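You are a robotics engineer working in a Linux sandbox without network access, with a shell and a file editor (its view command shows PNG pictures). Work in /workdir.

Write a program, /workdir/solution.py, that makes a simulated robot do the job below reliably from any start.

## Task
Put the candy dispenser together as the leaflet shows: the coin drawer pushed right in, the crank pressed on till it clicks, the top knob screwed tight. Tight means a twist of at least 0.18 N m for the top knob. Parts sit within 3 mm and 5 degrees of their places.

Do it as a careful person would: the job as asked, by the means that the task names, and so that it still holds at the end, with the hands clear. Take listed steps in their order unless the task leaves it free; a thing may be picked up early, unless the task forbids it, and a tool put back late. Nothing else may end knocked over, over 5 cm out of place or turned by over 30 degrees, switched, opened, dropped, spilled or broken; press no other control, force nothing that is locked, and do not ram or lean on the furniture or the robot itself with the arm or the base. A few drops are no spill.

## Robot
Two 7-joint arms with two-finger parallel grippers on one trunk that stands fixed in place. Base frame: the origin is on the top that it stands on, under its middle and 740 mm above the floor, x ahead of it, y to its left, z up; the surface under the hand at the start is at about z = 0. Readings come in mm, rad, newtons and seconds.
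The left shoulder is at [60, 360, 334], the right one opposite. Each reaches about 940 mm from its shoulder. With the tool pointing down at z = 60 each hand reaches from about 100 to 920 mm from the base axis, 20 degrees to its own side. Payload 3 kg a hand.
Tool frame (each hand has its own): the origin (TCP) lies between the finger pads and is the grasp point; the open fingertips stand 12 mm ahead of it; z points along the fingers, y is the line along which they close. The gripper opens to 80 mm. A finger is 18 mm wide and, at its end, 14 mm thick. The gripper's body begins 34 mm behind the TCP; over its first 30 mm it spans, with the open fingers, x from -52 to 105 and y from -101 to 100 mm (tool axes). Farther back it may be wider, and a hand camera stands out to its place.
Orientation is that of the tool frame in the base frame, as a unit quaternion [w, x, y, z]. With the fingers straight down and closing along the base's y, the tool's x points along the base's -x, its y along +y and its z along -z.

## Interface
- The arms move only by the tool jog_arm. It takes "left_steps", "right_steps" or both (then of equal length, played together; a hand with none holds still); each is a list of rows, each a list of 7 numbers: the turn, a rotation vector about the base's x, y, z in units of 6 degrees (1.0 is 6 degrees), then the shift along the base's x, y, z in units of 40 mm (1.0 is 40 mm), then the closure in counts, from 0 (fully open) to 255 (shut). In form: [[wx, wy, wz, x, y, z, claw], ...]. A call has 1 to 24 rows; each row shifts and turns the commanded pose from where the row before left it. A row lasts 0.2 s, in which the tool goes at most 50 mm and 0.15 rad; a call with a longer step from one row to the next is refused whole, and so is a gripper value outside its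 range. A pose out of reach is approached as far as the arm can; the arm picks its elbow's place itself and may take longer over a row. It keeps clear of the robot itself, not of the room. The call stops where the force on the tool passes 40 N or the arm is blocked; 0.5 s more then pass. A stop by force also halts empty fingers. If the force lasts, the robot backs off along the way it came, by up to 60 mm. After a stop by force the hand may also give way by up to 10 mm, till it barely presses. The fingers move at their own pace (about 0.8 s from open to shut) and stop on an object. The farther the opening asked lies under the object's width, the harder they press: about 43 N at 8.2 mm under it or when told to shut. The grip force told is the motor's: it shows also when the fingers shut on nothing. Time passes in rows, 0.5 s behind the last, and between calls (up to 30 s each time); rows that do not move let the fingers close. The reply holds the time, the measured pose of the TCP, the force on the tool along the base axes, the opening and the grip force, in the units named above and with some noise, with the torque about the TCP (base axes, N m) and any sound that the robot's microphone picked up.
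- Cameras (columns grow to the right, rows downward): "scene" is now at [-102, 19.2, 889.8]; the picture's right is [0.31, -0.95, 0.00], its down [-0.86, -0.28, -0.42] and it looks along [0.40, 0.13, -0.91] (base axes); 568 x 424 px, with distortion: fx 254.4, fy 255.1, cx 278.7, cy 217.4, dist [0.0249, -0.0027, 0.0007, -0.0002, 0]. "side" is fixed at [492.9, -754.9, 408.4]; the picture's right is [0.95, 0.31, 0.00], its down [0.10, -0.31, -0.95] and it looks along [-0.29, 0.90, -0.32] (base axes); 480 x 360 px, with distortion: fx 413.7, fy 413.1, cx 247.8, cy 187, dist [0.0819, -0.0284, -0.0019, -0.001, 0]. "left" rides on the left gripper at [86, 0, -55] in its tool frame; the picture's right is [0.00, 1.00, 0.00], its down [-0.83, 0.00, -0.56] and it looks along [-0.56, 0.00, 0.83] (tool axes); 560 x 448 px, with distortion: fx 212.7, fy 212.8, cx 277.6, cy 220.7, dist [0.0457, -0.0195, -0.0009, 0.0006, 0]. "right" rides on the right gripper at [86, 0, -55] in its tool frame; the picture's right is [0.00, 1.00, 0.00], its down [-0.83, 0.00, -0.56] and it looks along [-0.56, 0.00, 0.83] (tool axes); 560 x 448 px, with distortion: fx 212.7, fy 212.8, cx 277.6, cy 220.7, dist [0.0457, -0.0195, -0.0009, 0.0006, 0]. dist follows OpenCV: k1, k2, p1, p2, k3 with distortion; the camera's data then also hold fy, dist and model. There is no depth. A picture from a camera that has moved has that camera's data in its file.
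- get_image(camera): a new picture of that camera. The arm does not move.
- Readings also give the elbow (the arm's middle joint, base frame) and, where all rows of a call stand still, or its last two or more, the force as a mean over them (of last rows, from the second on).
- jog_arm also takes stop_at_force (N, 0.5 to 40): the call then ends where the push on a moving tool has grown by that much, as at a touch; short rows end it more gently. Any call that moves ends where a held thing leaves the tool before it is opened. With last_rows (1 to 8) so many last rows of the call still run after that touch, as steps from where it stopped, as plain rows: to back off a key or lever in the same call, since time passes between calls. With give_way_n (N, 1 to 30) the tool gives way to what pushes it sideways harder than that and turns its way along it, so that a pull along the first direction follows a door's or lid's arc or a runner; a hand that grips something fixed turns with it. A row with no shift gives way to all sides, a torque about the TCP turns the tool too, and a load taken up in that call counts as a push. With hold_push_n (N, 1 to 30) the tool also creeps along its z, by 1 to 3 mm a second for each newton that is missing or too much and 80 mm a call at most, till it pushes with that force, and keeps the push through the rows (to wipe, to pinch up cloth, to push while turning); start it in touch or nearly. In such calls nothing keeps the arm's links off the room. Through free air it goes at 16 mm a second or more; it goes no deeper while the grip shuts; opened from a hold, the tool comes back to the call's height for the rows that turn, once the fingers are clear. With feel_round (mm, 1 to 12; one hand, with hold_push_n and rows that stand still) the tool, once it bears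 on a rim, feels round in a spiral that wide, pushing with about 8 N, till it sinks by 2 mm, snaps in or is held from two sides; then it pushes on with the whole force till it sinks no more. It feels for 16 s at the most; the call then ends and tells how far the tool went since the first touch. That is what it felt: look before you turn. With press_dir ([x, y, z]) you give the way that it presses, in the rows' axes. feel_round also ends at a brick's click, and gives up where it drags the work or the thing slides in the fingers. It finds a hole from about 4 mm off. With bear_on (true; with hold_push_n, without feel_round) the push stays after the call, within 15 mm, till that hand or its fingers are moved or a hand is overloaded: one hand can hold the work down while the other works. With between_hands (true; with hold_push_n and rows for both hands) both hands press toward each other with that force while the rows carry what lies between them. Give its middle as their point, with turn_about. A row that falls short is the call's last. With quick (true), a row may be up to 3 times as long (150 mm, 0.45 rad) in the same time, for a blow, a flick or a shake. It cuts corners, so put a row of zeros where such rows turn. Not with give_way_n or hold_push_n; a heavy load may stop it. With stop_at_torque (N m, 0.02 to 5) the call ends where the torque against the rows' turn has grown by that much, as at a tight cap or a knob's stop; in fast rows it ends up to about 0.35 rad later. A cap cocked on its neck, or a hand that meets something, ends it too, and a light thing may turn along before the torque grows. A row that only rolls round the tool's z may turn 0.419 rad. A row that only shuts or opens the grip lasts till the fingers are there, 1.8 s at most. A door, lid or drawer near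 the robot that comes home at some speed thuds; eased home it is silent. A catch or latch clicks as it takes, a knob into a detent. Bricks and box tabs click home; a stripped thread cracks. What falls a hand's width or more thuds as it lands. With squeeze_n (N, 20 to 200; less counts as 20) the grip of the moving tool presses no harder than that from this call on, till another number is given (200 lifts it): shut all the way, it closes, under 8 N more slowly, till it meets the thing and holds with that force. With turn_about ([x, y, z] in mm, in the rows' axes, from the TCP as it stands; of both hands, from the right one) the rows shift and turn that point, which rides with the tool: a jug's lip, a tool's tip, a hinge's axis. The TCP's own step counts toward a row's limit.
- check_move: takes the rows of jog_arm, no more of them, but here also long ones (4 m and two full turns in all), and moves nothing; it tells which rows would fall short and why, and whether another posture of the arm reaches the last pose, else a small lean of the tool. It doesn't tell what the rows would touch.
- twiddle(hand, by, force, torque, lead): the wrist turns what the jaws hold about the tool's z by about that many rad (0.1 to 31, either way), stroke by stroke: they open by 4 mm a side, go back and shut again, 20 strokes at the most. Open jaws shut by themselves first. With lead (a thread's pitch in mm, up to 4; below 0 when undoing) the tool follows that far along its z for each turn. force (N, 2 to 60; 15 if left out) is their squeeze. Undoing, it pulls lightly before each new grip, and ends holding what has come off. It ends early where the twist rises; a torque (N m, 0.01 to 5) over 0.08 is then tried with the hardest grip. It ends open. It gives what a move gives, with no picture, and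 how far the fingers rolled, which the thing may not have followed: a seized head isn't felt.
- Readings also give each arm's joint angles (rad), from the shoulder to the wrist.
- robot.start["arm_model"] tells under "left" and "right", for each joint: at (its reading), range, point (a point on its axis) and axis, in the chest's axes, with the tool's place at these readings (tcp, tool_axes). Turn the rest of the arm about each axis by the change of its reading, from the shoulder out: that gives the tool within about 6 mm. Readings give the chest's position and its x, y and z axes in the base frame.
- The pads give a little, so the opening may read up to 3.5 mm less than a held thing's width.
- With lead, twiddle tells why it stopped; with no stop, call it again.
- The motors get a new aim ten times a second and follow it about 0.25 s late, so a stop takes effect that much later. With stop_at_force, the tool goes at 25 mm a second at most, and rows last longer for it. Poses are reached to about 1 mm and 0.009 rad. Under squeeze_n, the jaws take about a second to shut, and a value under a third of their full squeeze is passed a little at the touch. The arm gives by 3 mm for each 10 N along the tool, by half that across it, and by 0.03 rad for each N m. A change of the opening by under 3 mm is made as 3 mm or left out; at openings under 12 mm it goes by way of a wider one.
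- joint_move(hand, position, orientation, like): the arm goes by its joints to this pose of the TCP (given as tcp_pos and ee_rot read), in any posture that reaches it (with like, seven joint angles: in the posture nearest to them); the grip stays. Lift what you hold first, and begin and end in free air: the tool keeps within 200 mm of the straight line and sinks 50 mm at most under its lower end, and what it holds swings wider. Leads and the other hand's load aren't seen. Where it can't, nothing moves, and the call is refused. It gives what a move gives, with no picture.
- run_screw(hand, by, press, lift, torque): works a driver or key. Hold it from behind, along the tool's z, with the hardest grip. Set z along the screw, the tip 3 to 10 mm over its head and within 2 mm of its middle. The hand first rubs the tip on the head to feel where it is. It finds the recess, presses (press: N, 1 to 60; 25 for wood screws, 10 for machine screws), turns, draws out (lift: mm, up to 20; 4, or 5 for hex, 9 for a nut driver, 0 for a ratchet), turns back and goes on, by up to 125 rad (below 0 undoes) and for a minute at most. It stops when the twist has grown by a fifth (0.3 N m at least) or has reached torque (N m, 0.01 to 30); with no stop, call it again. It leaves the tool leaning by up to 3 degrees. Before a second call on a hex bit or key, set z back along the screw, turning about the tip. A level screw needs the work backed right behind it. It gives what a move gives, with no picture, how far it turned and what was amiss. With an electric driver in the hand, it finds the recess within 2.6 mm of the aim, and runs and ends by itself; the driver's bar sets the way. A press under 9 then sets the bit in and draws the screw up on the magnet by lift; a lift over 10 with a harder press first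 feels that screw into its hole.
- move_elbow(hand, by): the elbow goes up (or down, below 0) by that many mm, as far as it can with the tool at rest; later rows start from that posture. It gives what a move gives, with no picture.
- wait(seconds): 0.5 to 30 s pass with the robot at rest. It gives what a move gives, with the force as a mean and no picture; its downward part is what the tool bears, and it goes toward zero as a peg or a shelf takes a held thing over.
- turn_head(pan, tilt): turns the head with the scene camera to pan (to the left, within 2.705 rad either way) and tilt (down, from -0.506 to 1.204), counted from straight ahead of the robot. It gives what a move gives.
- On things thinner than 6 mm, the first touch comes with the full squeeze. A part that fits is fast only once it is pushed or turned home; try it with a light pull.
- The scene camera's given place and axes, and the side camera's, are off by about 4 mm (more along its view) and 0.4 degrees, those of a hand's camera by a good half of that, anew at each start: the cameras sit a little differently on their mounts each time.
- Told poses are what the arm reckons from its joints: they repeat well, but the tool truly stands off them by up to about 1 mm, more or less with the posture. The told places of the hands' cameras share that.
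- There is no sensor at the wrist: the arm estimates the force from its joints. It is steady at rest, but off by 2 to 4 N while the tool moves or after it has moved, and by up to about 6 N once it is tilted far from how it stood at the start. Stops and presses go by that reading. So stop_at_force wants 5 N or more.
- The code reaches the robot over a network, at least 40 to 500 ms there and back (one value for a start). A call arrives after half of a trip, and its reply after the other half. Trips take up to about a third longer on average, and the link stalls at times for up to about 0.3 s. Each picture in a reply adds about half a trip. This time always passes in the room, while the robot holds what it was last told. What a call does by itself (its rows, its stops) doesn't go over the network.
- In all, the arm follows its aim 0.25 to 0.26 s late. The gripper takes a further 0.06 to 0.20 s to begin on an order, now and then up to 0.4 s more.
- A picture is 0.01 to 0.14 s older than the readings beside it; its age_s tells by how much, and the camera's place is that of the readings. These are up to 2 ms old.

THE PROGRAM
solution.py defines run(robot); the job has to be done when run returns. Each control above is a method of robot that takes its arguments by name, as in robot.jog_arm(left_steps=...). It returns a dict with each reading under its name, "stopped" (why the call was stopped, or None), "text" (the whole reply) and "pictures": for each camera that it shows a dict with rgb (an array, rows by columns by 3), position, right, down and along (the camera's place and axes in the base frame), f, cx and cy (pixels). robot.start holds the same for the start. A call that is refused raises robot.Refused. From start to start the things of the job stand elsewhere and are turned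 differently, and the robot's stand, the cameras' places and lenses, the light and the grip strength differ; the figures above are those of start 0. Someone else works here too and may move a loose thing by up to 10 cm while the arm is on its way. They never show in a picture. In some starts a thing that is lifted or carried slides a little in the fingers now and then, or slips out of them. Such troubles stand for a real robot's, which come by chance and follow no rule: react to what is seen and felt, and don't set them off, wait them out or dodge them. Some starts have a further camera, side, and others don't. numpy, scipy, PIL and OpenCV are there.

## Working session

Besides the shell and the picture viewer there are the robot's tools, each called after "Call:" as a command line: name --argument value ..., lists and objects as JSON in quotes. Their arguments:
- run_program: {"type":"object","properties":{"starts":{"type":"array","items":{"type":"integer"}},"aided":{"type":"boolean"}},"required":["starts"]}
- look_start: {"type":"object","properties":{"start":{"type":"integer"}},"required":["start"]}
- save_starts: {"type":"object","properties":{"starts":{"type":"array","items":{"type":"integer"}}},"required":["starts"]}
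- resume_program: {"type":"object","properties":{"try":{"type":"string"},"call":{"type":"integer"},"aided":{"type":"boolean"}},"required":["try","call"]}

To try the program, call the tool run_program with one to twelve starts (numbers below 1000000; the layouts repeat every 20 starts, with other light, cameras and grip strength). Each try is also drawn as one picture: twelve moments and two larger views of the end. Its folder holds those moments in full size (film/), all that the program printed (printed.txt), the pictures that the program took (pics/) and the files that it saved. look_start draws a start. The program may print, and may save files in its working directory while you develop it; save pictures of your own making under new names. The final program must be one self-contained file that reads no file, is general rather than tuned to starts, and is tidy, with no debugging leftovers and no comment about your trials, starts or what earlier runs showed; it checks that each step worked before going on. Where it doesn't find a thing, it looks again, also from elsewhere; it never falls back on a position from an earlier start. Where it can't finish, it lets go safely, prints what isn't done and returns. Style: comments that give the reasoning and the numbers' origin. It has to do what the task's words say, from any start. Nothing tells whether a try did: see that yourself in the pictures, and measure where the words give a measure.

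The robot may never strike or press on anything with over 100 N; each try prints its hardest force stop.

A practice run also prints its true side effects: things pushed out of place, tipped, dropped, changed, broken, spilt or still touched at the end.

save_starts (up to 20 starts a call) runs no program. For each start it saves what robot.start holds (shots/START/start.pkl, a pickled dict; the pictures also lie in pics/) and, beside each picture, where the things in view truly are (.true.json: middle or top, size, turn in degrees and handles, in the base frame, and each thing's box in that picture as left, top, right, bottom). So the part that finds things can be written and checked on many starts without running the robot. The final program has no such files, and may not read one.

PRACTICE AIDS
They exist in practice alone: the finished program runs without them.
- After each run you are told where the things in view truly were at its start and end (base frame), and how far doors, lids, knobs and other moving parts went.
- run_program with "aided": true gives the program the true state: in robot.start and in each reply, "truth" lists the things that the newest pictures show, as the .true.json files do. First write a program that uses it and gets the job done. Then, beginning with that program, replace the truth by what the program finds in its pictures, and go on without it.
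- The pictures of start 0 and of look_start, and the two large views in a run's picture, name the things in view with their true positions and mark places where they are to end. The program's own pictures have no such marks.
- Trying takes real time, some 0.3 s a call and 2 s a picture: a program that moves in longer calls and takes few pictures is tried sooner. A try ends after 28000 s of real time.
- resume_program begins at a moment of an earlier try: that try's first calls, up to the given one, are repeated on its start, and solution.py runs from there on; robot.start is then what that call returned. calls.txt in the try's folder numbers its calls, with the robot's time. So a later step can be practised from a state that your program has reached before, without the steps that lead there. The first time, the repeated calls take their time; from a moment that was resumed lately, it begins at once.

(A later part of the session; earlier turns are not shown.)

Call:
run_program --starts '[154,156]' --aided true

```text
start 154: the program ran to its end; ended at 5272 s after 2984 calls; force stops 1, the hardest at 40 N; side effects: none; picture: runs/051_start154/film.png
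truly, at the start (base frame, mm): candy dispenser base middle [229.0, 157.0, 134.0], turned -20.0 degrees; dispensing wheel middle [271.0, 312.0, 11.0], turned 69.0 degrees; guard plate middle [261.0, -148.0, 9.0], turned 17.0 degrees; globe gasket middle [179.0, -26.0, 5.0], turned -79.0 degrees; dispenser globe middle [422.0, 315.0, 53.0], turned -94.0 degrees; top ring middle [385.0, 136.0, 6.0], turned -136.0 degrees; dispenser dome middle [401.0, 463.0, 14.0], turned 109.0 degrees; coin drawer middle [209.0, 439.0, 11.0], turned -159.0 degrees; dispenser crank middle [59.0, -138.0, 9.0], turned 152.0 degrees; top knob middle [377.0, -87.0, 13.0], turned 147.0 degrees; leaflet middle [525.0, -211.0, 133.0], turned -92.0 degrees
truly, at the end (base frame, mm): candy dispenser base middle [229.0, 157.0, 134.0], turned -20.0 degrees; dispensing wheel middle [380.0, 106.0, 11.0], turned -143.0 degrees; guard plate middle [591.0, 391.0, 9.0], turned -120.0 degrees; globe gasket middle [590.0, 538.0, 5.0], turned -63.0 degrees; dispenser globe middle [422.0, 315.0, 53.0], turned -94.0 degrees; top ring middle [309.0, 130.0, 36.0], turned 77.0 degrees; dispenser dome middle [434.0, -200.0, 45.0], turned 19.0 degrees; coin drawer middle [389.0, -162.0, 11.0], turned 168.0 degrees; dispenser crank middle [59.0, -138.0, 9.0], turned 152.0 degrees; top knob middle [589.0, 185.0, 13.0], turned 88.0 degrees; leaflet middle [525.0, -211.0, 133.0], turned -92.0 degrees
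rop
 313/ 80 v22 TRUTH dropped leaflet guard [389.0, -196.0, 9.0] 0
 313/ 80 v22 SETBACK dropped [d02]
 379/ 97 v28 TRUTH after guard [389.0, -196.0, 9.0] 0
 431/103 v31 TRUTH dropped dome gasket [449.0, 462.0, 20.0] 19
 431/103 v31 SETBACK dropped [d03]
1014/239 v73 TRUTH after gasket [591.0, 539.0, 5.0] 0
1059/243 v76 TRUTH dropped base ring [306.0, 130.0, 38.0] 60
1059/243 v76 SETBACK dropped [d04]
1769/441 v130 TRUTH after ring [306.0, 130.0, 38.0] 60
1815/443 v133 TRUTH dropped leaflet drawer [432.0, -197.0, 34.0] 59
1815/443 v133 SETBACK dropped [d05]
1936/519 v149 SETBACK the coin drawer does not show from close by [d06]
2104/607 v167 SETBACK the coin drawer does not show from close by [d07]
2359/694 v192 SETBACK no arm can get there [d08]
2509/772 v209 SETBACK no arm can get there [d09]
2684/850 v226 SETBACK no arm can get there [d10]
2896/911 v242 SETBACK no arm can get there [d11]
3067/982 v254 TRUTH after drawer [394.0, -163.0, 11.0] 0
3119/985 v257 TRUTH dropped base wheel [380.0, 106.0, 11.0] 0
3119/985 v257 SETBACK dropped [d12]
3180/1003 v263 TRUTH after wheel [380.0, 106.0, 11.0] 0
3227/1007 v266 TRUTH dropped leaflet dome [434.0, -200.0, 45.0] 58
3227/1007 v266 SETBACK dropped [d13]
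3342/1042 v280 SETBACK no arm can get there [d14]
3457/1077 v294 SETBACK no arm can get there [d15]
3561/1105 v308 SETBACK no arm can get there [d16]
3684/1142 v322 SETBACK no arm can get there [d17]
3801/1178 v336 SETBACK no arm can get there [d18]
3918/1209 v350 SETBACK no arm can get there [d19]
4044/1249 v364 SETBACK no arm can get there [d20]
4164/1288 v378 SETBACK no arm can get there [d21]
4286/1320 v392 SETBACK no arm can get there [d22]
4286/1320 v392 SETBACK gave up dome no arm can get there
4292/1325 v392 SETBACK drop crank leaflet no arm can get there
4303/1325 v393 TRUTH dropped leaflet crank [59.0, -138.0, 9.0] 101
4303/1325 v393 SETBACK dropped [d24]
4305/1333 v394 SETBACK no arm can get there [d25]
4446/1372 v408 SETBACK no arm can get there [d26]
4573/1400 v422 SETBACK the dome does not show from close by [d27]
4685/1436 v437 SETBACK the dome does not show from close by [d28]
4804/1472 v452 SETBACK the dome does not show from close by [d29]
4918/1502 v466 SETBACK no arm can get there [d30]
5026/1536 v480 SETBACK the dome does not show from close by [d31]
5166/1575 v495 SETBACK the dome does not show from close by [d32]
5272/1604 v509 SETBACK no arm can get there [d33]
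5272/1604 v509 SETBACK gave up crank no arm can get there
5272/1604 v509 END

start 156: the program ran to its end; ended at 4713 s after 2072 calls; force stops 0; side effects: none; picture: runs/051_start156/film.png
truly, at the start (base frame, mm): candy dispenser base middle [409.0, 64.0, 134.0], turned -22.0 degrees; dispensing wheel middle [164.0, -57.0, 11.0], turned 81.0 degrees; guard plate middle [331.0, -354.0, 9.0], turned 158.0 degrees; globe gasket middle [238.0, 99.0, 5.0], turned -83.0 degrees; dispenser globe middle [373.0, 261.0, 53.0], turned -82.0 degrees; top ring middle [330.0, -136.0, 6.0], turned 21.0 degrees; dispenser dome middle [421.0, 407.0, 14.0], turned -62.0 degrees; coin drawer middle [222.0, 404.0, 11.0], turned 144.0 degrees; dispenser crank middle [108.0, -170.0, 9.0], turned -55.0 degrees; top knob middle [251.0, -43.0, 13.0], turned -52.0 degrees; leaflet middle [573.0, -250.0, 133.0], turned -89.0 degrees
truly, at the end (base frame, mm): candy dispenser base middle [409.0, 64.0, 134.0], turned -22.0 degrees; dispensing wheel middle [498.0, 18.0, 39.0], turned -155.0 degrees; guard plate middle [590.0, 210.0, 9.0], turned 119.0 degrees; globe gasket middle [565.0, 588.0, 5.0], turned 11.0 degrees; dispenser globe middle [373.0, 261.0, 53.0], turned -82.0 degrees; top ring middle [482.0, 26.0, 38.0], turned -118.0 degrees; dispenser dome middle [589.0, 390.0, 14.0], turned 34.0 degrees; coin drawer middle [434.0, -283.0, 11.0], turned 47.0 degrees; dispenser crank middle [108.0, -170.0, 9.0], turned -55.0 degrees; top knob middle [251.0, -43.0, 13.0], turned -52.0 degrees
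 44 v10 TRUTH dropped leaflet guard [485.0, -249.0, 38.0] 60
 132/ 44 v10 SETBACK dropped [d03]
 254/ 82 v24 SETBACK no arm can get there [d04]
 396/121 v38 SETBACK no arm can get there [d05]
 526/154 v52 SETBACK no arm can get there [d06]
 669/192 v66 SETBACK no arm can get there [d07]
 794/226 v80 SETBACK no arm can get there [d08]
1087/277 v105 TRUTH after guard [590.0, 210.0, 9.0] 0
1136/283 v108 TRUTH dropped dome gasket [468.0, 403.0, 20.0] 19
1136/283 v108 SETBACK dropped [d09]
1319/322 v120 SETBACK a finger met something on the way down [d10]
1378/327 v126 TRUTH after gasket [565.0, 588.0, 5.0] 0
1444/334 v129 TRUTH dropped base ring [484.0, 32.0, 38.0] 60
1444/334 v129 SETBACK dropped [d11]
1652/390 v148 TRUTH after ring [484.0, 32.0, 38.0] 60
1708/393 v151 TRUTH dropped leaflet drawer [482.0, -246.0, 40.0] 57
1708/393 v151 SETBACK dropped [d12]
1758/427 v155 SETBACK no arm can get there [d13]
1841/464 v159 SETBACK no arm can get there [d14]
1947/502 v167 SETBACK no arm can get there [d15]
2030/539 v171 SETBACK the coin drawer does not show from close by [d16]
2126/580 v177 SETBACK no arm can get there [d17]
2232/617 v185 SETBACK no arm can get there [d18]
2329/656 v191 SETBACK no arm can get there [d19]
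2429/696 v197 SETBACK no arm can get there [d20]
2542/734 v205 SETBACK no arm can get there [d21]
2542/734 v205 SETBACK gave up drawer no arm can get there
2623/737 v208 TRUTH dropped base wheel [498.0, 18.0, 39.0] 59
2623/737 v208 SETBACK dropped [d22]
2808/816 v225 SETBACK the dispensing wheel does not show from close by [d23]
3006/894 v242 SETBACK the dispensing wheel does not show from close by [d24]
3214/975 v260 SETBACK the dispensing wheel does not show from close by [d25]
3439/1074 v279 SETBACK the dispensing wheel does not show from close by [d26]
3657/1166 v297 SETBACK the dispensing wheel does not show from close by [d27]
3840/1244 v314 SETBACK the dispensing wheel does not show from close by [d28]
4039/1326 v331 SETBACK the dispensing wheel does not show from close by [d29]
4242/1412 v348 SETBACK the dispensing wheel does not show from close by [d30]
4468/1508 v367 SETBACK the dispensing wheel does not show from close by [d31]
4468/1508 v367 SETBACK gave up wheel the dispensing wheel does not show from close by
4533/1513 v370 TRUTH dropped leaflet dome [432.0, -213.0, 24.0] 13
4533/1513 v370 SETBACK dropped [d32]
4713/1536 v382 TRUTH after dome [589.0, 390.0, 14.0] 0
4713/1537 v382 SETBACK drop crank leaflet no drop
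4713/1537 v382 END
```

```bash
cd /workdir && cat dev/mkres.py dev/res.py && cat dev/log.py && grep -n "v8[5-9]\|v9[0-3]" runs/047_start151/full.txt | cut -c1-220 | head -40
```

```text
# usage: mkres.py RUN VIEW [until] [pushed] [prep code]   -> writes dev/state.py
import sys,pickle,glob,numpy as np
run,view=sys.argv[1],int(sys.argv[2]); until=sys.argv[3] if len(sys.argv)>3 else None
pushed=len(sys.argv)>4 and sys.argv[4]=='1'; prep=sys.argv[5] if len(sys.argv)>5 else 'pass'
d=pickle.load(open('/workdir/runs/%s/v%03d.pkl'%(run,view),'rb')); mounts={}
for f in sorted(glob.glob('/workdir/runs/%s/v*.pkl'%run)):
    e=pickle.load(open(f,'rb'))
    n=e.get('arm') or ('right' if e['other'][0][0][1]>0 else 'left')
    mounts[n]=(np.linalg.inv(e['tool'])@e['camera']).tolist()
st=dict(table=d['table'].tolist(),places={k:v.tolist() for k,v in d['places'].items()},built=d['built'],mounts=mounts,held=None if d['held'] is None else d['held'].tolist(),holds=d['holds'])
open('/workdir/dev/state.py','w').write('\nSTATE=%r\nUNTIL=%r\nPUSHED=%r\ndef PREP(rig):\n    %s\n'%(st,until,pushed,prep))
print(d['built'],list(d['places']),d['holds'],list(mounts))

# resume helper: rebuild the rig's knowledge from a saved view, and go on with the steps from there
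def restore(robot,run_dir,view,mounts=None):
    rig=Rig(robot); d=STATE
    rig.table=np.array(d['table'],np.float32); rig.places={k:np.array(v) for k,v in d['places'].items()}; rig.built=list(d['built'])
    for a in rig.arms: a.mount=np.array(d['mounts'][a.name])
    return rig
def run(robot):
    rig=restore(robot,None,None)
    PREP(rig)
    steps=[("placing the base", place_base)] if 'drawer' not in rig.built else []
    for name, part in PARTS.items():
        steps.append((f"putting on the {part.title}", lambda rig, name=name: put_on(rig, name)))
        if name == "drawer" and not PUSHED: steps.append(("pushing the drawer home", push_drawer))
        if name==UNTIL: break
    else: steps.append(("tightening the knob", tighten_knob))
    for t,s in steps:
        log('STEP',t); persist(rig,s)
    log('END')


import pickle,time
np.set_printoptions(precision=1,suppress=True,linewidth=200)
NAMES={'candy dispenser base':'base','coin drawer':'drawer','dispenser crank':'crank','dispensing wheel':'wheel','guard plate':'guard','globe gasket':'gasket','dispenser globe':'globe','top ring':'ring','dispenser dome':'dome','top knob':'knob','leaflet':'leaflet'}
MID=dict(base=[3,0,134],drawer=[-14,0,11],crank=[14,0,0],wheel=[0,0,11],guard=[0,0,9],gasket=[0,0,4.7],globe=[0,0,52.5],ring=[0,0,5.5],dome=[0,0,14],knob=[0,0,13],leaflet=[0,0,133])
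_S=dict(T={},n=0,rig=None,t0=time.process_time(),stamp={})
def log(*a,at=None,dump=None):
    g=_S['rig']
    if dump is not None:
        _S['d']=_S.get('d',0)+1; a=a+('[d%02d]'%_S['d'],)
        pickle.dump(dict(reply={k:v for k,v in g.reply.items() if k not in('pictures',)},start={k:v for k,v in g.robot.start.items() if k!='pictures'},places=g.places,built=g.built,missing=g.missing,table=g.table,setbacks=g.setbacks,
          arms=[{k:getattr(m,k) for k in('holds','held','width','came_from','way_back','barred','mount','claw')} for m in g.arms],plan=(dump.arm.name,dump.way,dump.path) if dump!=1 else None),open('d%02d.pkl'%_S['d'],'wb'))
    s=' '.join('%.2f'%x if isinstance(x,(float,np.floating)) else str(x) for x in a)
    if at and at[1] is not None and at[0] in _S['T']:
        n,F=at; t=_S['T'][n]; d=np.array(t['centre'])-carry(F,MID[n])
        s+=' | true-est %s'%d
        if n in('base','drawer','crank','wheel','guard'): s+=' yaw %.0f'%(wrap(t['yaw']*DEG-(90*DEG if n in('base','drawer','crank') else 0)-bearing(F[:3,1])+90*DEG,(120 if n in('wheel','guard') else 180 if n=='crank' else 360)*DEG)/DEG)
        if _S['stamp'][n]!=_S['n']: s+=' (old)'
    s='%4.0f/%3.0f v%d '%(g.reply.get('clock',0) if g else 0,time.process_time()-_S['t0'],_S['n'])+s
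    open('log.txt','a').write(s+'\n')
    if a[0] in ('SETBACK','END','AFTER','TRUTH'): print(s[:150],flush=True)
def _take(r):
    for t in r.get('truth',[]): _S['T'][NAMES[t['name']]]=t; _S['stamp'][NAMES[t['name']]]=_S['n']
_init=Rig.__init__
def _i(s,robot): _init(s,robot); _S['rig']=s; _take(robot.start)
Rig.__init__=_i
def _picture(s,cam):
    r=s.robot.get_image(camera=cam); _S['n']+=1; _take(r); return r['pictures'][cam]
Rig.picture=_picture
_call=Rig.call
def _c(s,name,**k):
    try: _call(s,name,**k)
    finally:
        with open('full.txt','a') as f:
            h=k.get('hand') or ('left' if 'left_steps' in k else 'right'); r=s.reply
            rows=k.get(h+'_steps'); o={a:b for a,b in k.items() if not a.endswith('_steps') and a not in('like','orientation','position','hand')}
            f.write('%.1f v%d %s %s %s %s | pos %s F %s M %s gap %s | %s\n'%(r.get('clock',0),_S['n'],name,h,'' if rows is None else '%d rows d=%s claw %.0f'%(len(rows),np.sum(rows,0)[3:6]*40,rows[-1][6]),o or '',r.get(h+'_tcp_pos'),r.get(h+'_wrist_force'),r.get(h+'_moment'),r.get(h+'_finger_gap'),r.get('stopped') or ''))
        if s.reply.get('truth'): _take(s.reply)
        for l in s.reply['text'].split('\n'):
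            if l.startswith('heard') or 'felt' in l or ('stopped' in l and 'as much as was asked' not in l and 'twist' not in l): log('   >',l[:200])
Rig.call=_c
_look=Arm.look
def _l(s):
    v=_look(s); g=s.rig
    pickle.dump(dict(arm=s.name,rgb=v.rgb,f=v.focal[0],fy=v.focal[1],cx=v.centre[0],cy=v.centre[1],dist=v.dist,camera=v.camera,tool=v.tool,gap=v.gap,holds=s.holds,held=s.held,places=dict(g.places),built=list(g.built),T={k:t for k,t in _S['T'].items() if _S['stamp'][k]==_S['n']},other=s.other.balls(),table=g.table),open('v%03d.pkl'%_S['n'],'wb'))
    return v
Arm.look=_l
_cf=Arm.can_follow
def _can(s,goals):
    rb=s.rig.robot; poses=[s.tool,*goals]
    rows=[s.row(e[:3,3]-b[:3,3],turn_vector(e[:3,:3]@b[:3,:3].T)) for b,e in zip(poses,poses[1:])]
    t=rb.check_move(**{f"{s.name}_steps":rows})['text']; ok="would fall short" not in t
    if not ok: log('   > check',s.name,goals[-1][:3,3],'head %.0f lean %.0f'%(bearing(goals[-1][:3,0])/DEG,math.asin(goals[-1][2,0])/DEG),s.joints,t.replace('\n',' ')[:330])
    return ok
Arm.can_follow=_can
375:988.2 v85 jog_arm right 2 rows d=[0.  0.  7.7] claw 108  | pos [258.0, 247.7, 332.1] F [0.1, 2.2, -1.9] M [-0.26, 0.05, -0.23] gap 45.9 | 
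376:1002.8 v85 joint_move right   | pos [338.6, -155.9, 345.6] F [-1.4, 0.1, -1.8] M [0.1, 0.24, -0.12] gap 45.9 | 
377:1004.2 v85 jog_arm right 3 rows d=[0.5 0.3 0.1] claw 77  | pos [339.5, -155.2, 345.3] F [-0.7, -0.2, -2.1] M [0.02, 0.12, -0.06] gap 56.0 | 
378:1006.4 v86 jog_arm right 6 rows d=[  -0.4   -0.4 -215.6] claw 77  | pos [338.8, -156.0, 130.6] F [-1.6, -1.2, -3.8] M [-0.11, 0.21, -0.01] gap 56.0 | 
379:1008.1 v86 jog_arm right 5 rows d=[-40.5 -70.3 -67. ] claw 77  | pos [297.9, -226.1, 64.2] F [-0.8, 1.4, -1.6] M [0.08, 0.23, -0.03] gap 56.0 | 
380:1010.2 v87 jog_arm right 5 rows d=[-12.5 -26.3 -25.1] claw 77  | pos [285.5, -252.4, 38.3] F [0.2, 1.1, -1.2] M [0.08, 0.3, -0.2] gap 56.0 | 
381:1013.2 v87 jog_arm right 12 rows d=[-10.2 -17.5 -15.6] claw 77 {'stop_at_force': 8.0} | pos [275.4, -269.8, 23.1] F [-0.3, 0.8, -4.8] M [-0.07, 0.32, -0.07] gap 56.0 | 
382:1014.5 v87 jog_arm right 1 rows d=[0. 0. 0.] claw 255  | pos [275.4, -269.8, 23.2] F [-0.5, 0.6, -4.6] M [-0.06, 0.3, -0.07] gap 26.3 | 
383:1019.2 v87 jog_arm right 20 rows d=[ 64.1 114.6 322.9] claw 255  | pos [340.3, -155.7, 346.1] F [-0.4, -1.8, -4.0] M [0.01, 0.16, -0.17] gap 26.3 | 
384:1021.4 v87 joint_move right   | pos [289.4, -29.7, 345.8] F [1.1, -0.6, -1.6] M [0.2, 0.26, -0.35] gap 26.3 | 
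385:1023.7 v87 jog_arm right 7 rows d=[   0.7   -0.2 -257.7] claw 255  | pos [290.4, -29.4, 88.0] F [0.6, -0.2, -3.2] M [-0.02, 0.23, -0.03] gap 26.3 | 
386:1025.4 v87 jog_arm right 5 rows d=[ -0.3  -0.5 -38.4] claw 255  | pos [290.1, -30.3, 49.7] F [-0.3, 0.7, -0.8] M [0.06, 0.1, 0.13] gap 26.3 | 
387:1028.4 v87 jog_arm right 12 rows d=[ -0.    0.4 -26.1] claw 255 {'stop_at_force': 8.0} | pos [290.1, -30.6, 23.9] F [-1.8, -0.6, -2.1] M [0.06, 0.06, 0.13] gap 26.3 | 
388:1029.5 v87 jog_arm right 1 rows d=[0. 0. 0.] claw 114  | pos [290.1, -30.7, 23.9] F [-1.6, -0.6, -1.8] M [0.09, 0.08, 0.12] gap 44.5 | 
389:1033.4 v87 jog_arm right 16 rows d=[ -0.7   1.  321.9] claw 114  | pos [289.9, -29.4, 345.4] F [-0.4, -0.7, -3.5] M [-0.04, 0.1, -0.04] gap 44.5 | 
390:1036.7 v87 joint_move right   | pos [289.9, -30.2, 343.3] F [1.9, 0.0, -1.2] M [-0.19, 0.11, -0.1] gap 44.5 | 
391:1038.1 v87 jog_arm right 3 rows d=[0.1 0.2 0. ] claw 77  | pos [290.0, -30.4, 343.1] F [1.6, 0.6, -1.4] M [-0.25, 0.07, -0.06] gap 56.3 | 
392:1040.9 v88 jog_arm right 9 rows d=[   0.     0.4 -257.8] claw 77  | pos [289.9, -29.0, 86.3] F [0.8, 0.9, -2.4] M [-0.17, 0.16, -0.01] gap 56.3 | 
393:1043.0 v89 jog_arm right 5 rows d=[  0.4  -1.2 -40. ] claw 77  | pos [290.8, -30.0, 45.4] F [0.0, 0.6, -0.8] M [-0.01, -0.17, -0.12] gap 56.3 | 
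394:1046.0 v89 jog_arm right 12 rows d=[ -0.5  -0.2 -25.1] claw 77 {'stop_at_force': 8.0} | pos [290.5, -30.2, 20.5] F [2.0, -1.3, -1.3] M [0.22, 0.21, -0.04] gap 56.3 | 
395:1047.3 v89 jog_arm right 1 rows d=[0. 0. 0.] claw 255  | pos [290.4, -30.2, 20.5] F [1.9, -0.9, -1.4] M [0.16, 0.2, -0.02] gap 26.6 | 
396:1051.2 v89 jog_arm right 16 rows d=[ -0.4  -0.2 323. ] claw 255  | pos [289.7, -30.1, 343.7] F [1.7, 0.2, -2.9] M [-0.11, 0.15, 0.01] gap 26.6 | 
397:1052.7 v89 joint_move left   | pos [289.9, 639.8, 470.2] F [0.7, 1.9, 1.7] M [-0.27, 0.22, -0.05] gap 45.9 | 
398:1054.8 v89 joint_move right   | pos [288.9, 77.4, 389.8] F [2.2, -0.9, -1.4] M [-0.01, 0.36, -0.24] gap 0.0 | stopped (right hand): the held thing left the tool; the commanded pose is now the measured one
399:1055.9 v89 jog_arm right 1 rows d=[0. 0. 0.] claw 198  | pos [288.0, 76.8, 391.2] F [1.8, -0.5, -0.8] M [-0.1, 0.26, -0.08] gap 17.9 | 
400:1058.8 v89 joint_move right   | pos [483.6, -307.9, 443.7] F [1.0, -0.6, -1.8] M [0.07, 0.19, -0.14] gap 17.9 | 
401:1060.6 v89 joint_move right   | pos [289.3, -639.6, 469.9] F [0.5, 2.0, -0.8] M [-0.21, -0.03, -0.18] gap 17.9 | 
402:1063.9 v89 joint_move left   | pos [329.2, 77.0, 352.1] F [0.8, 2.2, 0.5] M [-0.27, 0.1, 0.09] gap 45.9 | 
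403:1065.3 v89 jog_arm left 1 rows d=[0. 0. 0.] claw 0  | pos [329.0, 77.0, 351.9] F [0.7, 2.8, -0.1] M [-0.32, 0.13, 0.12] gap 79.8 | 
404:1069.8 v90 joint_move left   | pos [289.6, 639.5, 469.6] F [-0.7, 0.8, 0.3] M [-0.17, 0.02, -0.05] gap 79.8 | 
405:1073.8 v90 joint_move right   | pos [485.1, -255.0, 414.0] F [2.1, -0.8, -1.9] M [0.28, 0.14, -0.14] gap 17.9 | 
406:1076.6 v90 joint_move right   | pos [160.8, 131.8, 343.2] F [1.5, -0.4, -1.5] M [0.03, 0.1, -0.25] gap 17.9 | 
407:1078.1 v90 jog_arm right 3 rows d=[1.2 0.2 0.1] claw 77  | pos [163.2, 131.6, 343.5] F [0.7, 1.2, -1.9] M [-0.04, 0.05, -0.1] gap 56.0 | 
408:1080.8 v91 jog_arm right 9 rows d=[  -1.2    0.4 -258.2] claw 77  | pos [161.9, 132.1, 85.1] F [-0.2, 0.7, -1.7] M [-0.05, 0.01, -0.09] gap 56.0 | 
409:1082.8 v92 jog_arm right 5 rows d=[ -6.9   1.5 -38.8] claw 77  | pos [154.6, 133.9, 46.3] F [1.9, 0.9, -1.3] M [-0.22, 0.15, 0.01] gap 56.0 | 
410:1085.9 v92 jog_arm right 12 rows d=[  0.4  -0.3 -26. ] claw 77 {'stop_at_force': 8.0} | pos [154.9, 134.2, 20.1] F [2.1, -0.6, -1.0] M [0.2, 0.1, 0.05] gap 56.0 | 
411:1087.2 v92 jog_arm right 1 rows d=[0. 0. 0.] claw 255  | pos [154.8, 134.2, 20.0] F [2.1, -0.7, -1.1] M [0.19, 0.1, 0.03] gap 26.0 | 
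412:1088.5 v92 joint_move left   | pos [289.9, 640.1, 469.6] F [0.1, 0.1, 0.0] M [-0.09, 0.13, -0.06] gap 79.8 | 
413:1092.6 v92 jog_arm right 17 rows d=[  8.4  -2.6 323.5] claw 255  | pos [163.8, 130.7, 343.5] F [-0.5, 0.4, -0.3] M [-0.17, -0.31, -0.28] gap 26.3 | 
414:1094.2 v92 joint_move left   | pos [289.9, 640.1, 469.6] F [-1.1, 1.1, 0.2] M [-0.2, 0.0, -0.07] gap 79.8 | 
```

```bash
cd /workdir && cat src/27_finding.py src/60_survey.py
```

```text
# ---------------------------------------------------------------------------
# Finding things: each has a pattern of colours that is slid over maps of the table
# ---------------------------------------------------------------------------

CELL = 3.0                                       # of the maps
WORKSPACE = np.array([[-60.0, -780.0], [720.0, 780.0]])


def ramp(value, low, high):
    return np.clip((value - low) / (high - low), 0.0, 1.0)


def table_colour(view, logs):
    """The table's own colour throughout the picture: its sheen makes it paler in places."""
    ground = np.stack(np.meshgrid(np.arange(60, 620, 8), np.arange(-560, 561, 8), [0]), -1).reshape(-1, 3)
    pixels = view.pixels(ground)
    samples = view.sample(pixels[view.inside(pixels) & ~view.hidden(ground)][None], logs)[0]
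    greenness = samples[:, 1] - samples[:, ::2].mean(1)
    usual = np.median(samples[greenness > 0.6 * np.percentile(greenness, 85)], 0)
    small = cv2.resize(logs, None, fx=1 / 8, fy=1 / 8, interpolation=cv2.INTER_AREA) - usual
    local = np.zeros_like(small)
    for _ in range(4):
        off = small - local
        like = (np.abs(off[..., ::2] - off[..., 1:2]).max(2) < 0.04) & (np.abs(off[..., 1]) < 0.4)
        weight = np.repeat(like[..., None], 3, 2).astype(np.float32)
        local = cv2.GaussianBlur(weight * small, (0, 0), 5.0) / (cv2.GaussianBlur(weight, (0, 0), 5.0) + 0.03)
    return usual + cv2.resize(local, logs.shape[1::-1])


def colour_kinds(view):
    """How well each pixel goes with each kind of surface, from 0 to 1.

    Light and colour cast differ, so colours are taken against the table's, in logarithms.
    """
    logs = np.log(view.smooth + 4.0)
    logs -= table_colour(view, logs)
    bright, redder, bluer = logs[..., 1], logs[..., 0] - logs[..., 1], logs[..., 2] - logs[..., 1]
    red = ramp(redder, 0.5, 0.9)
    yellow = ramp(redder - bluer, 0.2, 0.45) * (1 - red) * ramp(bright, -0.8, -0.45)
    plain = (1 - red) * (1 - yellow)
    # Shadows darken the table but leave it green; where it is very dark or very bright, hue tells nothing.
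    neutral = plain * np.max([ramp(redder + bluer, 0.08, 0.22), ramp(bright, 0.45, 0.7), ramp(-bright, 1.2, 1.6)], 0)
    return dict(red=red, yellow=yellow, table=plain - neutral, black=neutral * ramp(-bright, 0.05, 0.35),
                grey=neutral * ramp(bright, -0.8, -0.45), white=neutral * ramp(bright, -0.05, 0.25),
                haze=plain * ramp(bright, -0.8, -0.45) * ramp(bluer, 0.005, 0.07))


def hoops(*radii):
    return np.array([radius * level(angle)[:2] for radius in radii
                     for angle in np.linspace(0.0, 2 * math.pi, max(6, round(radius)), endpoint=False)])


def patch(x0, x1, y0, y1):
    return np.array([(x, y) for x in np.arange(x0, x1 + 0.1, CELL) for y in np.arange(y0, y1 + 0.1, CELL)])


def both_sides(points):
    return np.concatenate([points, points * [1.0, -1.0]])


def quarters(kind, z, points):
    """Clues that ask for the kind on every side: the edge of a large thing would satisfy half of a whole hoop."""
    side = 2 * (points[:, 0] > 0) + (points[:, 1] > 0)
    return [(kind, z, points[side == k], True) for k in range(4)]


def spokes(first, half):
    return np.array([radius * level((first + third + side) * DEG)[:2]
                     for third in (0, 120, 240) for side in (-half, 0, half) for radius in (21, 27)])


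class Pattern:
    """A way for a thing to lie. `rest` is its pose then, `turns` are the bearings that differ.

    Each clue gives a kind of surface, the height and the points at which it is looked for,
    and whether it must be there or must not.
    """

    def __init__(self, clues, turns=(0.0,), rest=None):
        self.clues, self.turns, self.rest = clues, np.array(turns) * DEG, pose() if rest is None else rest


ALL_ROUND = range(0, 360, 10)
PATTERNS = {   # the large ones first, since what is found hides what lies behind it
    "base": [Pattern([("red", 120, hoops(24, 38, 48), True), ("red", 120, hoops(70, 88), False)])],
    "leaflet": [Pattern([("white", 0, patch(-204, 204, -91, -82), True), ("table", 0, patch(-204, 204, -111, -102), True),
                         *(("table", 0, patch(side * 228 - 12, side * 228 + 12, -105, -90), True) for side in (-1, 1))],
                        range(0, 360, 3))],
    "dome": [Pattern([("red", 8, hoops(20, 32, 42), True), ("table", 8, hoops(54, 60), True)])],
    "guard": [Pattern([("yellow", 0, hoops(37), True), ("yellow", 0, spokes(60, 9), True),
                       ("yellow", 0, np.concatenate([spokes(0, 28), hoops(47)]), False)], range(0, 120, 8))],
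    "wheel": [Pattern([("white", 8, hoops(37), True), ("white", 8, spokes(60, 22), True),
                       ("white", 8, spokes(0, 14), False), ("table", 8, hoops(50), True)], range(0, 120, 8))],
    "gasket": [Pattern([("black", 8, hoops(44.5), True), ("table", 8, hoops(15, 30), True), ("table", 8, hoops(58), True)])],
    "drawer": [Pattern([("black", 16, patch(-51, 0, -26, 26), True), ("black", 16, patch(8, 23, -4.5, 4.5), True),
                        ("table", 16, both_sides(patch(12, 27, 16, 31)), True),
                        ("table", 16, np.concatenate([both_sides(patch(-51, -9, 37, 40)), patch(-65, -62, -27, 27)]), True)],
                       ALL_ROUND)],
    "ring": [Pattern([("grey", 8, hoops(37.6), True), ("table", 8, hoops(8, 16, 25), True), ("table", 8, hoops(50), True)])],
    "globe": [Pattern([*quarters("haze", 50, hoops(38, 46, 54)), ("table", 50, hoops(76, 86), True)])],
    "knob": [Pattern([("grey", 22, hoops(3, 7, 10), True), *quarters("table", 22, hoops(20, 23, 27))])],
    "crank": [Pattern([("grey", 16, patch(6, 9, -19.5, 19.5), True), ("grey", 16, patch(-9, -3, -3, 3), True),
                       ("table", 16, both_sides(patch(-12, -6, 15, 24)), True), ("table", 16, patch(20, 23, -24, 24), True),
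                       ("table", 16, both_sides(patch(0, 15, 31, 34)), True), ("table", 16, patch(-27, -21, -12, 12), True)],
                      ALL_ROUND, pose([-13.0, 0.0, 11.7], turn(11 * DEG * ASIDE))),   # it lies with its hub raised
              Pattern([("grey", 28, patch(-3, 3, -19.5, 19.5), True), ("grey", 28, both_sides(patch(-3, 3, 15, 21)), True),
                       *(("table", 28, patch(side * 15 - 1.5, side * 15 + 1.5, -24, 24), True) for side in (-1, 1)),
                       *(("table", 28, patch(-6, 6, side * 32 - 1.5, side * 32 + 1.5), True) for side in (-1, 1))],
                      range(0, 180, 10), pose(rotation=turn(-90 * DEG * ASIDE)))],    # or stands on its hub
}
# The base once its top is covered by the wheel, and once the dome is on.
STACKED = Pattern([("red", 120, hoops(50, 53), True), ("table", 120, hoops(15, 30, 42), False), ("red", 120, hoops(70, 88), False)])
TOPPED = Pattern([("red", 238, hoops(20, 32, 42), True), ("red", 238, hoops(60, 70), False)])

# The score from which a find is trusted: between the best false and the worst true one in survey pictures.
CLEAR = dict(base=0.5, leaflet=0.45, dome=0.6, guard=0.45, wheel=0.58, gasket=0.5, drawer=0.55, ring=0.6,
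             globe=0.25, knob=0.58, crank=0.58)


def is_askew(name, frame):
    """Whether a part lies otherwise than any of its patterns has it: tipped over, leaning, or on top of something."""
    return name in PARTS and not any(np.all(np.abs(frame[2] - (pattern.rest @ twin)[2]) < [0.03, 0.03, 0.03, 1.0])
                                     for pattern in PATTERNS[name] for twin in PARTS[name].twins[:2])


class Maps:
    """What the views show on level planes over a part of the table."""

    def __init__(self, views, bounds=WORKSPACE, corners=None):
        self.views, self.corners = views, corners
        self.cells = np.stack(np.meshgrid(*(np.arange(low, high, CELL) for low, high in bounds.T), [0.0], indexing="ij"),
                              -1)[:, :, 0]
        self.kinds = [colour_kinds(view) for view in views]
        self.blocks, self.planes = [], {}

    def hide(self, blocks):
        """From now on, leave out what lies in or behind these blocks."""
        self.blocks += [(*row[:5], row[5] + 6.0, row[6]) for row in blocks]   # their places are not known better

    def plane(self, z):
        """For each view, the cells' pixels and how much it counts there: most where it looks straight down."""
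        points = self.cells + z * UP
        sparse = points[1::3, 1::3]

        def share(hidden):
            return cv2.resize(1.0 - hidden.reshape(sparse.shape[:2]).astype(np.float32), points.shape[1::-1])

        if z not in self.planes:
            pixels = [view.pixels(points) for view in self.views]
            self.planes[z] = pixels, [share(view.hidden(sparse.reshape(-1, 3), margin=3.0)) * view.inside(at)
                                      * unit(view.eye - points)[..., 2].astype(np.float32) ** 4
                                      for view, at in zip(self.views, pixels)], 0
        pixels, weights, done = self.planes[z]
        weights = [weight * share(behind_blocks(sparse.reshape(-1, 3), view.eye, self.blocks[done:]))
                   for view, weight in zip(self.views, weights)]
        self.planes[z] = pixels, weights, len(self.blocks)
        return pixels, weights

    def layer(self, kind, z):
        """The weighted sum of that kind over the views, and the sum of the weights."""
        pixels, weights = self.plane(z)
        if kind == "table" and self.corners is not None:   # no green can be asked for beyond the table's edge
            grounds = (view.eye + (self.cells + z * UP - view.eye) * view.eye[2] / (view.eye[2] - z) for view in self.views)
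            weights = [weight * (depth_within(self.corners, ground) > 0.0) for weight, ground in zip(weights, grounds)]
        return (sum(weight * view.sample(at, kinds[kind])
                    for view, kinds, at, weight in zip(self.views, self.kinds, pixels, weights)), sum(weights))

    def find(self, patterns, allowed):
        """The pose at which one of the patterns fits best among the allowed cells; its support is 1 at best."""
        best = Fit(None, 0.0, 0)
        for pattern in patterns:
            layers = {(kind, z): self.layer(kind, z) for kind, z in {clue[:2] for clue in pattern.clues}}
            for angle in pattern.turns:
                score = allowed.astype(np.float32)
                for kind, z, points, wanted in pattern.clues:
                    offsets = np.round(points @ spin(angle)[:2, :2].T / CELL).astype(int)
                    half = np.abs(offsets).max(0)
                    kernel = np.zeros(2 * half + 1, np.float32)
                    np.add.at(kernel, tuple((offsets + half).T), 1.0 / len(offsets))
                    there, seen = (cv2.filter2D(image, -1, kernel, borderType=cv2.BORDER_CONSTANT)
                                   for image in layers[kind, z])
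                    share = (there + 0.02 * (kind == "table")) / (seen + 0.03)   # what is not seen may well be table
                    score *= share if wanted else 1 - share
                cell = np.unravel_index(np.argmax(score), score.shape)
                if score[cell] > best.support:
                    best = Fit(pose(self.cells[cell], spin(angle)) @ pattern.rest, float(score[cell]), 0)
        return best

    def table(self):
        """The corners of the table's top: the hull of the largest green patch."""
        there, seen = self.layer("table", 0)
        green = cv2.morphologyEx((there > 0.6 * seen + 0.02).astype(np.uint8), cv2.MORPH_OPEN, np.ones((9, 9), np.uint8))
        _, labels, stats, _ = cv2.connectedComponentsWithStats(green)
        patch_cells = self.cells[labels == 1 + np.argmax(stats[1:, cv2.CC_STAT_AREA])]
        return cv2.convexHull(patch_cells[:, :2].astype(np.float32))[:, 0]


def depth_within(corners, points):
    """How far inside a convex polygon the points are."""
    sides = unit(np.roll(corners, -1, 0) - corners)
    inward = sides[:, ::-1] * [-1.0, 1.0]
    return (points[..., :2] @ inward.T - (corners * inward).sum(1)).min(-1)


# ---------------------------------------------------------------------------
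# Looking over the table
# ---------------------------------------------------------------------------

EYE_HEIGHT = 445.0   # from here a hand's camera covers about 900 x 550 mm, at 2 mm a pixel
FIRST_VIEWS = ((380.0, -470.0), (380.0, 470.0), (380.0, 150.0), (380.0, -150.0))
FURTHER_VIEWS = ((230.0, -190.0), (230.0, 190.0), (560.0, 300.0), (560.0, -300.0), (200.0, 600.0), (200.0, -600.0))


def title_of(name):
    return PARTS[name].title if name in PARTS else name


def view_from(rig, place, heading=math.pi, height=EYE_HEIGHT):
    """A picture straight down from above `place`, clearest towards `heading`; None if no arm gets there."""
    eye = np.array([*place[:2], height])
    offsets = np.array([0, 1, -1, 2, -2, 3, -3, 4, -4, 6]) * 30 * DEG
    tools = [tool_pose([0.0, 0.0, 0.0], heading + offset, 34 * DEG) for offset in offsets]   # the camera's own slant
    tools = [shifted(tool, eye - (tool @ MOUNT)[:3, 3]) for tool in tools]
    plans = rig.plans([[overhead(tool), tool] for tool in tools],
                      [arm for arm in rig.arms if not arm.holds], gap=80.0, load=NO_LOAD, blocks=rig.blocks())
    for plan in plans:
        plan.cost += 0.6 * abs(offsets[plan.index]) + 0.002 * np.linalg.norm((plan.arm.chain.points[1] - eye)[:2])
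    try:
        plan = rig.begin(plans)
    except Trouble:
        return None
    arm = plan.arm
    if np.linalg.norm((arm.other.tool[:3, 3] - eye)[:2]) < 480.0:
        rig.park(arm.other)
    arm.grip(80.0)
    arm.advance(plan.way[1], rest=2)
    view = arm.look()
    arm.back_off()
    return view


def square_up(rig, views, guess):
    """The base's pose from a rough place, but for which of its sides is the front."""
    if "dome" in rig.built:   # by then its turn no longer matters
        return fit(views, topped_edges, pose(guess[:3, 3], rig.places["base"][:3, :3]), [8.0, 8.0, 0.0, 0.0, 0.0, 0.0])
    fits = [fit(views, square_edges, pose(guess[:3, 3], spin(angle * DEG)), [15.0, 15.0, 0.0, 0.0, 0.0, 0.2],
                reach=(14, 9, 6, 4, 2.5, 1.5, 1.5)) for angle in (0, 22, 45, 67)]
    return max(fits, key=lambda found: found.support)


def redness(views, side):
    """How red that side of the base is where the front has its chrome plate; None if it does not show."""
    points = carry(side, [(57.0, y, z) for y in range(-20, 21, 5) for z in range(42, 86, 5)])
    red = seen = 0.0
    for view in views:
        pixels = view.pixels(points)
        weight = np.maximum(unit(view.eye - points) @ side[:3, 0] - 0.1, 0.0) * view.inside(pixels) * ~view.hidden(points)
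        red += (weight * view.sample(pixels[None], colour_kinds(view)["red"])[0]).mean()
        seen += weight.mean()
    return red / seen if seen > 0.05 else None


def find_front(rig, views):
    """Turn the base's frame to its front, the one side that is not red. Sides that do not show are looked at."""
    sides = [rig.places["base"] @ twin for twin in spins(4)]
    looked = []
    while True:
        reds = [redness(views, side) for side in sides]
        unseen = [k for k, red in enumerate(reds) if red is None]
        fronts = [k for k, red in enumerate(reds) if red is not None and red < 0.5] or unseen
        log("front", reds)  #DBG
        if len(fronts) == 1:
            rig.places["base"] = sides[fronts[0]]
            return
        # The side away from the robot is the easier one to get before.
        left = sorted(set(fronts) - set(looked), key=lambda k: -sides[k][0, 0])
        if not left:
            raise Trouble("the base's front does not show")
        looked.append(left[0])
        view = view_from(rig, carry(sides[left[0]], 190.0 * AHEAD), bearing(-sides[left[0]][:3, 0]))
        views = views + [view] * (view is not None)


def middle_of(name, frame):
    return load_balls(name, frame)[:, :3].mean(0) * [1.0, 1.0, 0.0]


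def locate(rig, views, names, jostled=(), bounds=WORKSPACE):
    """Note the places of those things that show clearly. Gives the best guesses for the others.

    The `jostled` parts are looked for near their known places only, which they keep unless they show elsewhere.
    """
    maps = Maps(views, bounds, rig.table)
    maps.hide(rig.fixed)
    if rig.table is None:
        rig.table = maps.table()
    sought = [name for name in PATTERNS if name in names or name in jostled]
    maps.hide([row for name in rig.places if name not in sought for row in rig.blocks_of(name)])
    allowed = rig.on_table(maps.cells, 10.0) & (room_left(maps.cells[..., None, :], np.zeros(1), rig.fixed) > 15.0)
    for place in rig.ruled_out:
        allowed &= np.linalg.norm(maps.cells - place, axis=-1) > 30.0
    doubts = {}
    for name in sought:
        covered = name == "base" and "wheel" in rig.built
        near = name in names or np.linalg.norm(maps.cells - middle_of(name, rig.places[name]), axis=-1) < 80.0
        found = maps.find([TOPPED if "dome" in rig.built else STACKED] if covered else PATTERNS[name], allowed & near)
        log("find", name, found.support, at=(name, found.frame))  #DBG
        if found.support < CLEAR[name] and name in names:
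            doubts[name] = found.frame
            continue
        if name in names or found.support >= CLEAR[name] and has_moved(name, rig.places[name], found.frame):
            rig.places[name] = square_up(rig, views, found.frame).frame if name == "base" else found.frame
        maps.hide(rig.blocks_of(name))
    return doubts


def search(rig, names, first, jostled=()):
    """Find these things from above the places `first`; then from above the best guesses, and from all over the table.

    Gives the best guesses for those that do not show clearly even then.
    """
    views, visited, doubts = [], [], dict.fromkeys(names)
    further = [place for place in FIRST_VIEWS + FURTHER_VIEWS if place not in first]
    next_places = list(first)
    while doubts and next_places:
        visited += next_places
        views += [view for view in (view_from(rig, place) for place in next_places) if view]
        doubts = locate(rig, views, list(doubts), jostled) if views else doubts
        guesses = [tuple(frame[:2, 3]) for frame in doubts.values() if frame is not None and len(visited) < 16]
        guesses = [place for place in guesses if min(math.dist(place, other) for other in visited) > 70.0]
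        next_places, further = (guesses[:1], further) if guesses else (further[:2], further[2:])
    if "base" in names and "base" not in doubts and "dome" not in rig.built:
        find_front(rig, views)
    return doubts


def measure_lying(name, views, guess):
    """The pose of a part on the table: only its place and its turn about the upright are open."""
    rest, edges = resting(guess), PARTS[name].edges
    to_part = inverse(rest)
    turns = 0.2 if len(PARTS[name].twins) < 24 or is_askew(name, guess) else 0.0
    found = best_fit(views, lambda eye, up: edges(carry(to_part, eye), rest[2, :3]).placed(rest), guess @ to_part,
                     [6.0, 6.0, 0.02, 0.0, 0.0, turns], reach=(9, 6, 4, 2.5, 1.5, 1.5))
    return Fit(found.frame @ rest, found.support, found.count)


def slants(tilts, step):
    """The turns that lean a thing by each of the tilts, in ways about `step` apart all round (both in degrees)."""
    return [spin(heading) @ turn(tilt * ASIDE) for tilt in np.array(tilts) * DEG
            for heading in np.linspace(0.0, 2 * math.pi, max(1, round(360 / step * math.sin(tilt))), endpoint=False)]


def fit_globe(views, middle):
    """The globe's pose near that place, whichever way it lies; None if it does not show."""
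    # On its foot, the middle of its sphere is 47 mm high; on any other side, 58 to 60 mm.
    standing, lying = (best_fit(views, lambda eye, up: ball(np.zeros(3), GLOBE_RADIUS, eye, DARK), pose(middle + height * UP),
                                [8.0, 8.0, 0.7, 0.0, 0.0, 0.0], reach=(14, 9, 6, 4, 2.5, 1.5)) for height in (47.2, 59.0))
    fits = [fit(views, fallen_globe_edges, lying.frame @ pose(rotation=axis), [0.0, 0.0, 0.0, 0.05, 0.05, 0.0], (4,), 5.0)
            for axis in slants(range(30, 181, 10), 10)]
    fits = [fit(views, fallen_globe_edges, found.frame, [1.0, 1.0, 1.0, 0.1, 0.1, 0.0], (4, 2.5, 1.5, 1.5), 5.0)
            for found in [standing, *sorted(fits, key=lambda found: -found.support)[:20]]]
    best = max(fits, key=lambda found: found.support)
    log("axis", len(views), standing.support, lying.support, fits[0].support, sorted({(round(f.support, 2), round(tilt_of(f.frame) / DEG / 5) * 5, round(bearing(f.frame[:3, 2]) / DEG / 5) * 5) for f in fits})[::-1][:6])  #DBG
    if max(standing.support, lying.support) < 0.2:
        return None
    if best is fits[0]:
        return pose(best.frame[:3, 3] * [1.0, 1.0, 0.0])
    return tipped_globe(best.frame[:3, 3], bearing(best.frame[:3, 2]), tilt_of(best.frame))


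def fit_fallen(name, views, guess):
    """The pose of any other part near the guess; None if it does not show. It lies as usual unless it clearly does not."""
    part, middle = PARTS[name], middle_of(name, guess)
    if name == "knob":   # too small to lean on anything, it may lie on its two rims, on its head's side or on its top
        fits = [measure_lying(name, views, grounded(name, middle, slant)) for slant in slants((66, 90, 180), 24)]
    else:
        turns, span = {"drawer": (0.15, 360), "crank": (0.15, 360), "wheel": (0.15, 120), "guard": (0.15, 120)}.get(name, (0.0, 1))
        fits = [fit(views, part.edges, grounded(name, middle, slant @ spin(angle * DEG)), [6.0, 6.0, 6.0, 0.15, 0.15, turns], (8, 4))
                for slant in slants(range(0, 91 if name == "crank" else 73, 18), 18) for angle in range(0, span, 20)]
        fits = [fit(views, part.edges, found.frame, [3.0, 3.0, 3.0, 0.1, 0.1, turns])
                for found in sorted(fits, key=lambda found: -found.support)[:20]]
    usual = measure_lying(name, views, guess)
    best = max([usual] + [found for found in fits if carry(found.frame, HULLS[name])[:, 2].min() > -2.5],
               key=lambda found: found.support + 0.12 * (found is usual))
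    log("fallen", name, len(views), usual.support, sorted({(round(f.support, 2), round(tilt_of(f.frame) / DEG / 5) * 5) for f in fits})[::-1][:6])  #DBG
    return best.frame if best.support > 0.25 else None


def measure_fallen(rig, name):
    """Look at a part from close by all round: after a fall it may lie on any side, or lean on something."""
    guess = rig.places[name]
    middle = middle_of(name, guess)
    views = [view_from(rig, middle - 95.0 * level(heading), heading, 275.0) for heading in np.arange(4) * 90 * DEG]
    views = [view for view in views if view]
    frame = fit_globe(views, middle) if name == "globe" else fit_fallen(name, views, guess)
    if frame is None:
        del rig.places[name]
        rig.ruled_out.append(middle)
        raise Trouble(f"the {title_of(name)} does not show from close by")
    rig.places[name] = frame
    log("lies", name, round(tilt_of(frame) / DEG), _S["T"].get(name, {}).get("tilt"), at=(name, frame))  #DBG


def find_again(rig, name):
    """Find a thing anew, and the parts that it may have knocked against. Repeated setbacks call for more views."""
    place, fell = rig.missing[name][:2], name not in rig.places or is_askew(name, rig.places[name])
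    jostled = [other for other in rig.places
               if other in PARTS and other != name and math.dist(rig.places[other][:2, 3], place) < 350.0]
    doubts = search(rig, [name], [tuple(place), *FIRST_VIEWS * (rig.setbacks % 3 == 0 < rig.setbacks)], jostled)
    if doubts and (name == "base" or doubts[name] is None):
        raise Trouble(f"the {title_of(name)} is not to be found")
    rig.places |= doubts
    if name in PARTS and (fell or doubts or rig.setbacks > 1 or name == "globe"):
        measure_fallen(rig, name)
    del rig.missing[name]


def has_moved(name, before, now):
    """Whether two poses of a part differ by more than those found by its pattern do."""
    distance = math.dist(middle_of(name, before), middle_of(name, now))
    if name == "globe" or is_askew(name, before):   # these match their patterns only vaguely
        return distance > 26.0
    return distance > 14.0 or all(apart(before @ twin, now)[1] > 0.35 for twin in PARTS[name].twins)


def check_place(rig, view, name):
    """See that neither the part has been moved, nor a tall one into the hand's way. Tells whether the part shows."""
    bounds = rig.places[name][:2, 3] + np.array([[-190.0], [190.0]])
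    near = [other for other in {name, "globe"} & set(rig.places) if apart(rig.places[other], rig.places[name])[0] < 300.0]
    before = dict(rig.places)
    doubts = locate(rig, [view], near, bounds=bounds)
    moved = [other for other in near if has_moved(other, before[other], rig.places[other])]
    rig.places = before | {other: rig.places[other] for other in moved}
    if moved:
        raise Trouble(f"the {title_of(moved[0])} has been moved")
    return name not in doubts


def measure_base(rig, views):
    """The base's pose from close views."""
    edges, turns = (topped_edges, 0.0) if "dome" in rig.built else (base_edges, 0.1)
    spread, reach = [5.0, 5.0, 0.7, 0.0, 0.0, turns], (9, 6, 4, 2.5, 1.5, 1.5)
    found = fit(views, edges, rig.places["base"], spread, reach)
    if found.support < 0.45:
        found = best_fit(views, edges, rig.places["base"], spread, apart_by=7.0, reach=reach)
    log("base", found.support, found.count, at=("base", found.frame))  #DBG
    if found.support < 0.25 or found.count < 40:
        rig.missing["base"] = rig.places["base"][:3, 3]
        raise Trouble("the base is not where it was")
    rig.places["base"] = shifted(found.frame, -found.frame[2, 3] * UP)   # its height is known better than it is seen
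    return rig.places["base"]


def survey(rig):
    """Find out where the hands' cameras truly sit, and where everything is."""
    for arm in rig.arms:
        arm.mount = true_mount(rig.reply["pictures"][arm.name], arm.gap).frame
    for arm in rig.arms:
        arm.follow(shifted(overhead(arm.tool), 70.0 * UP))
    for name in search(rig, list(PATTERNS), FIRST_VIEWS):
        raise Trouble(f"the {title_of(name)} is not to be found")
```

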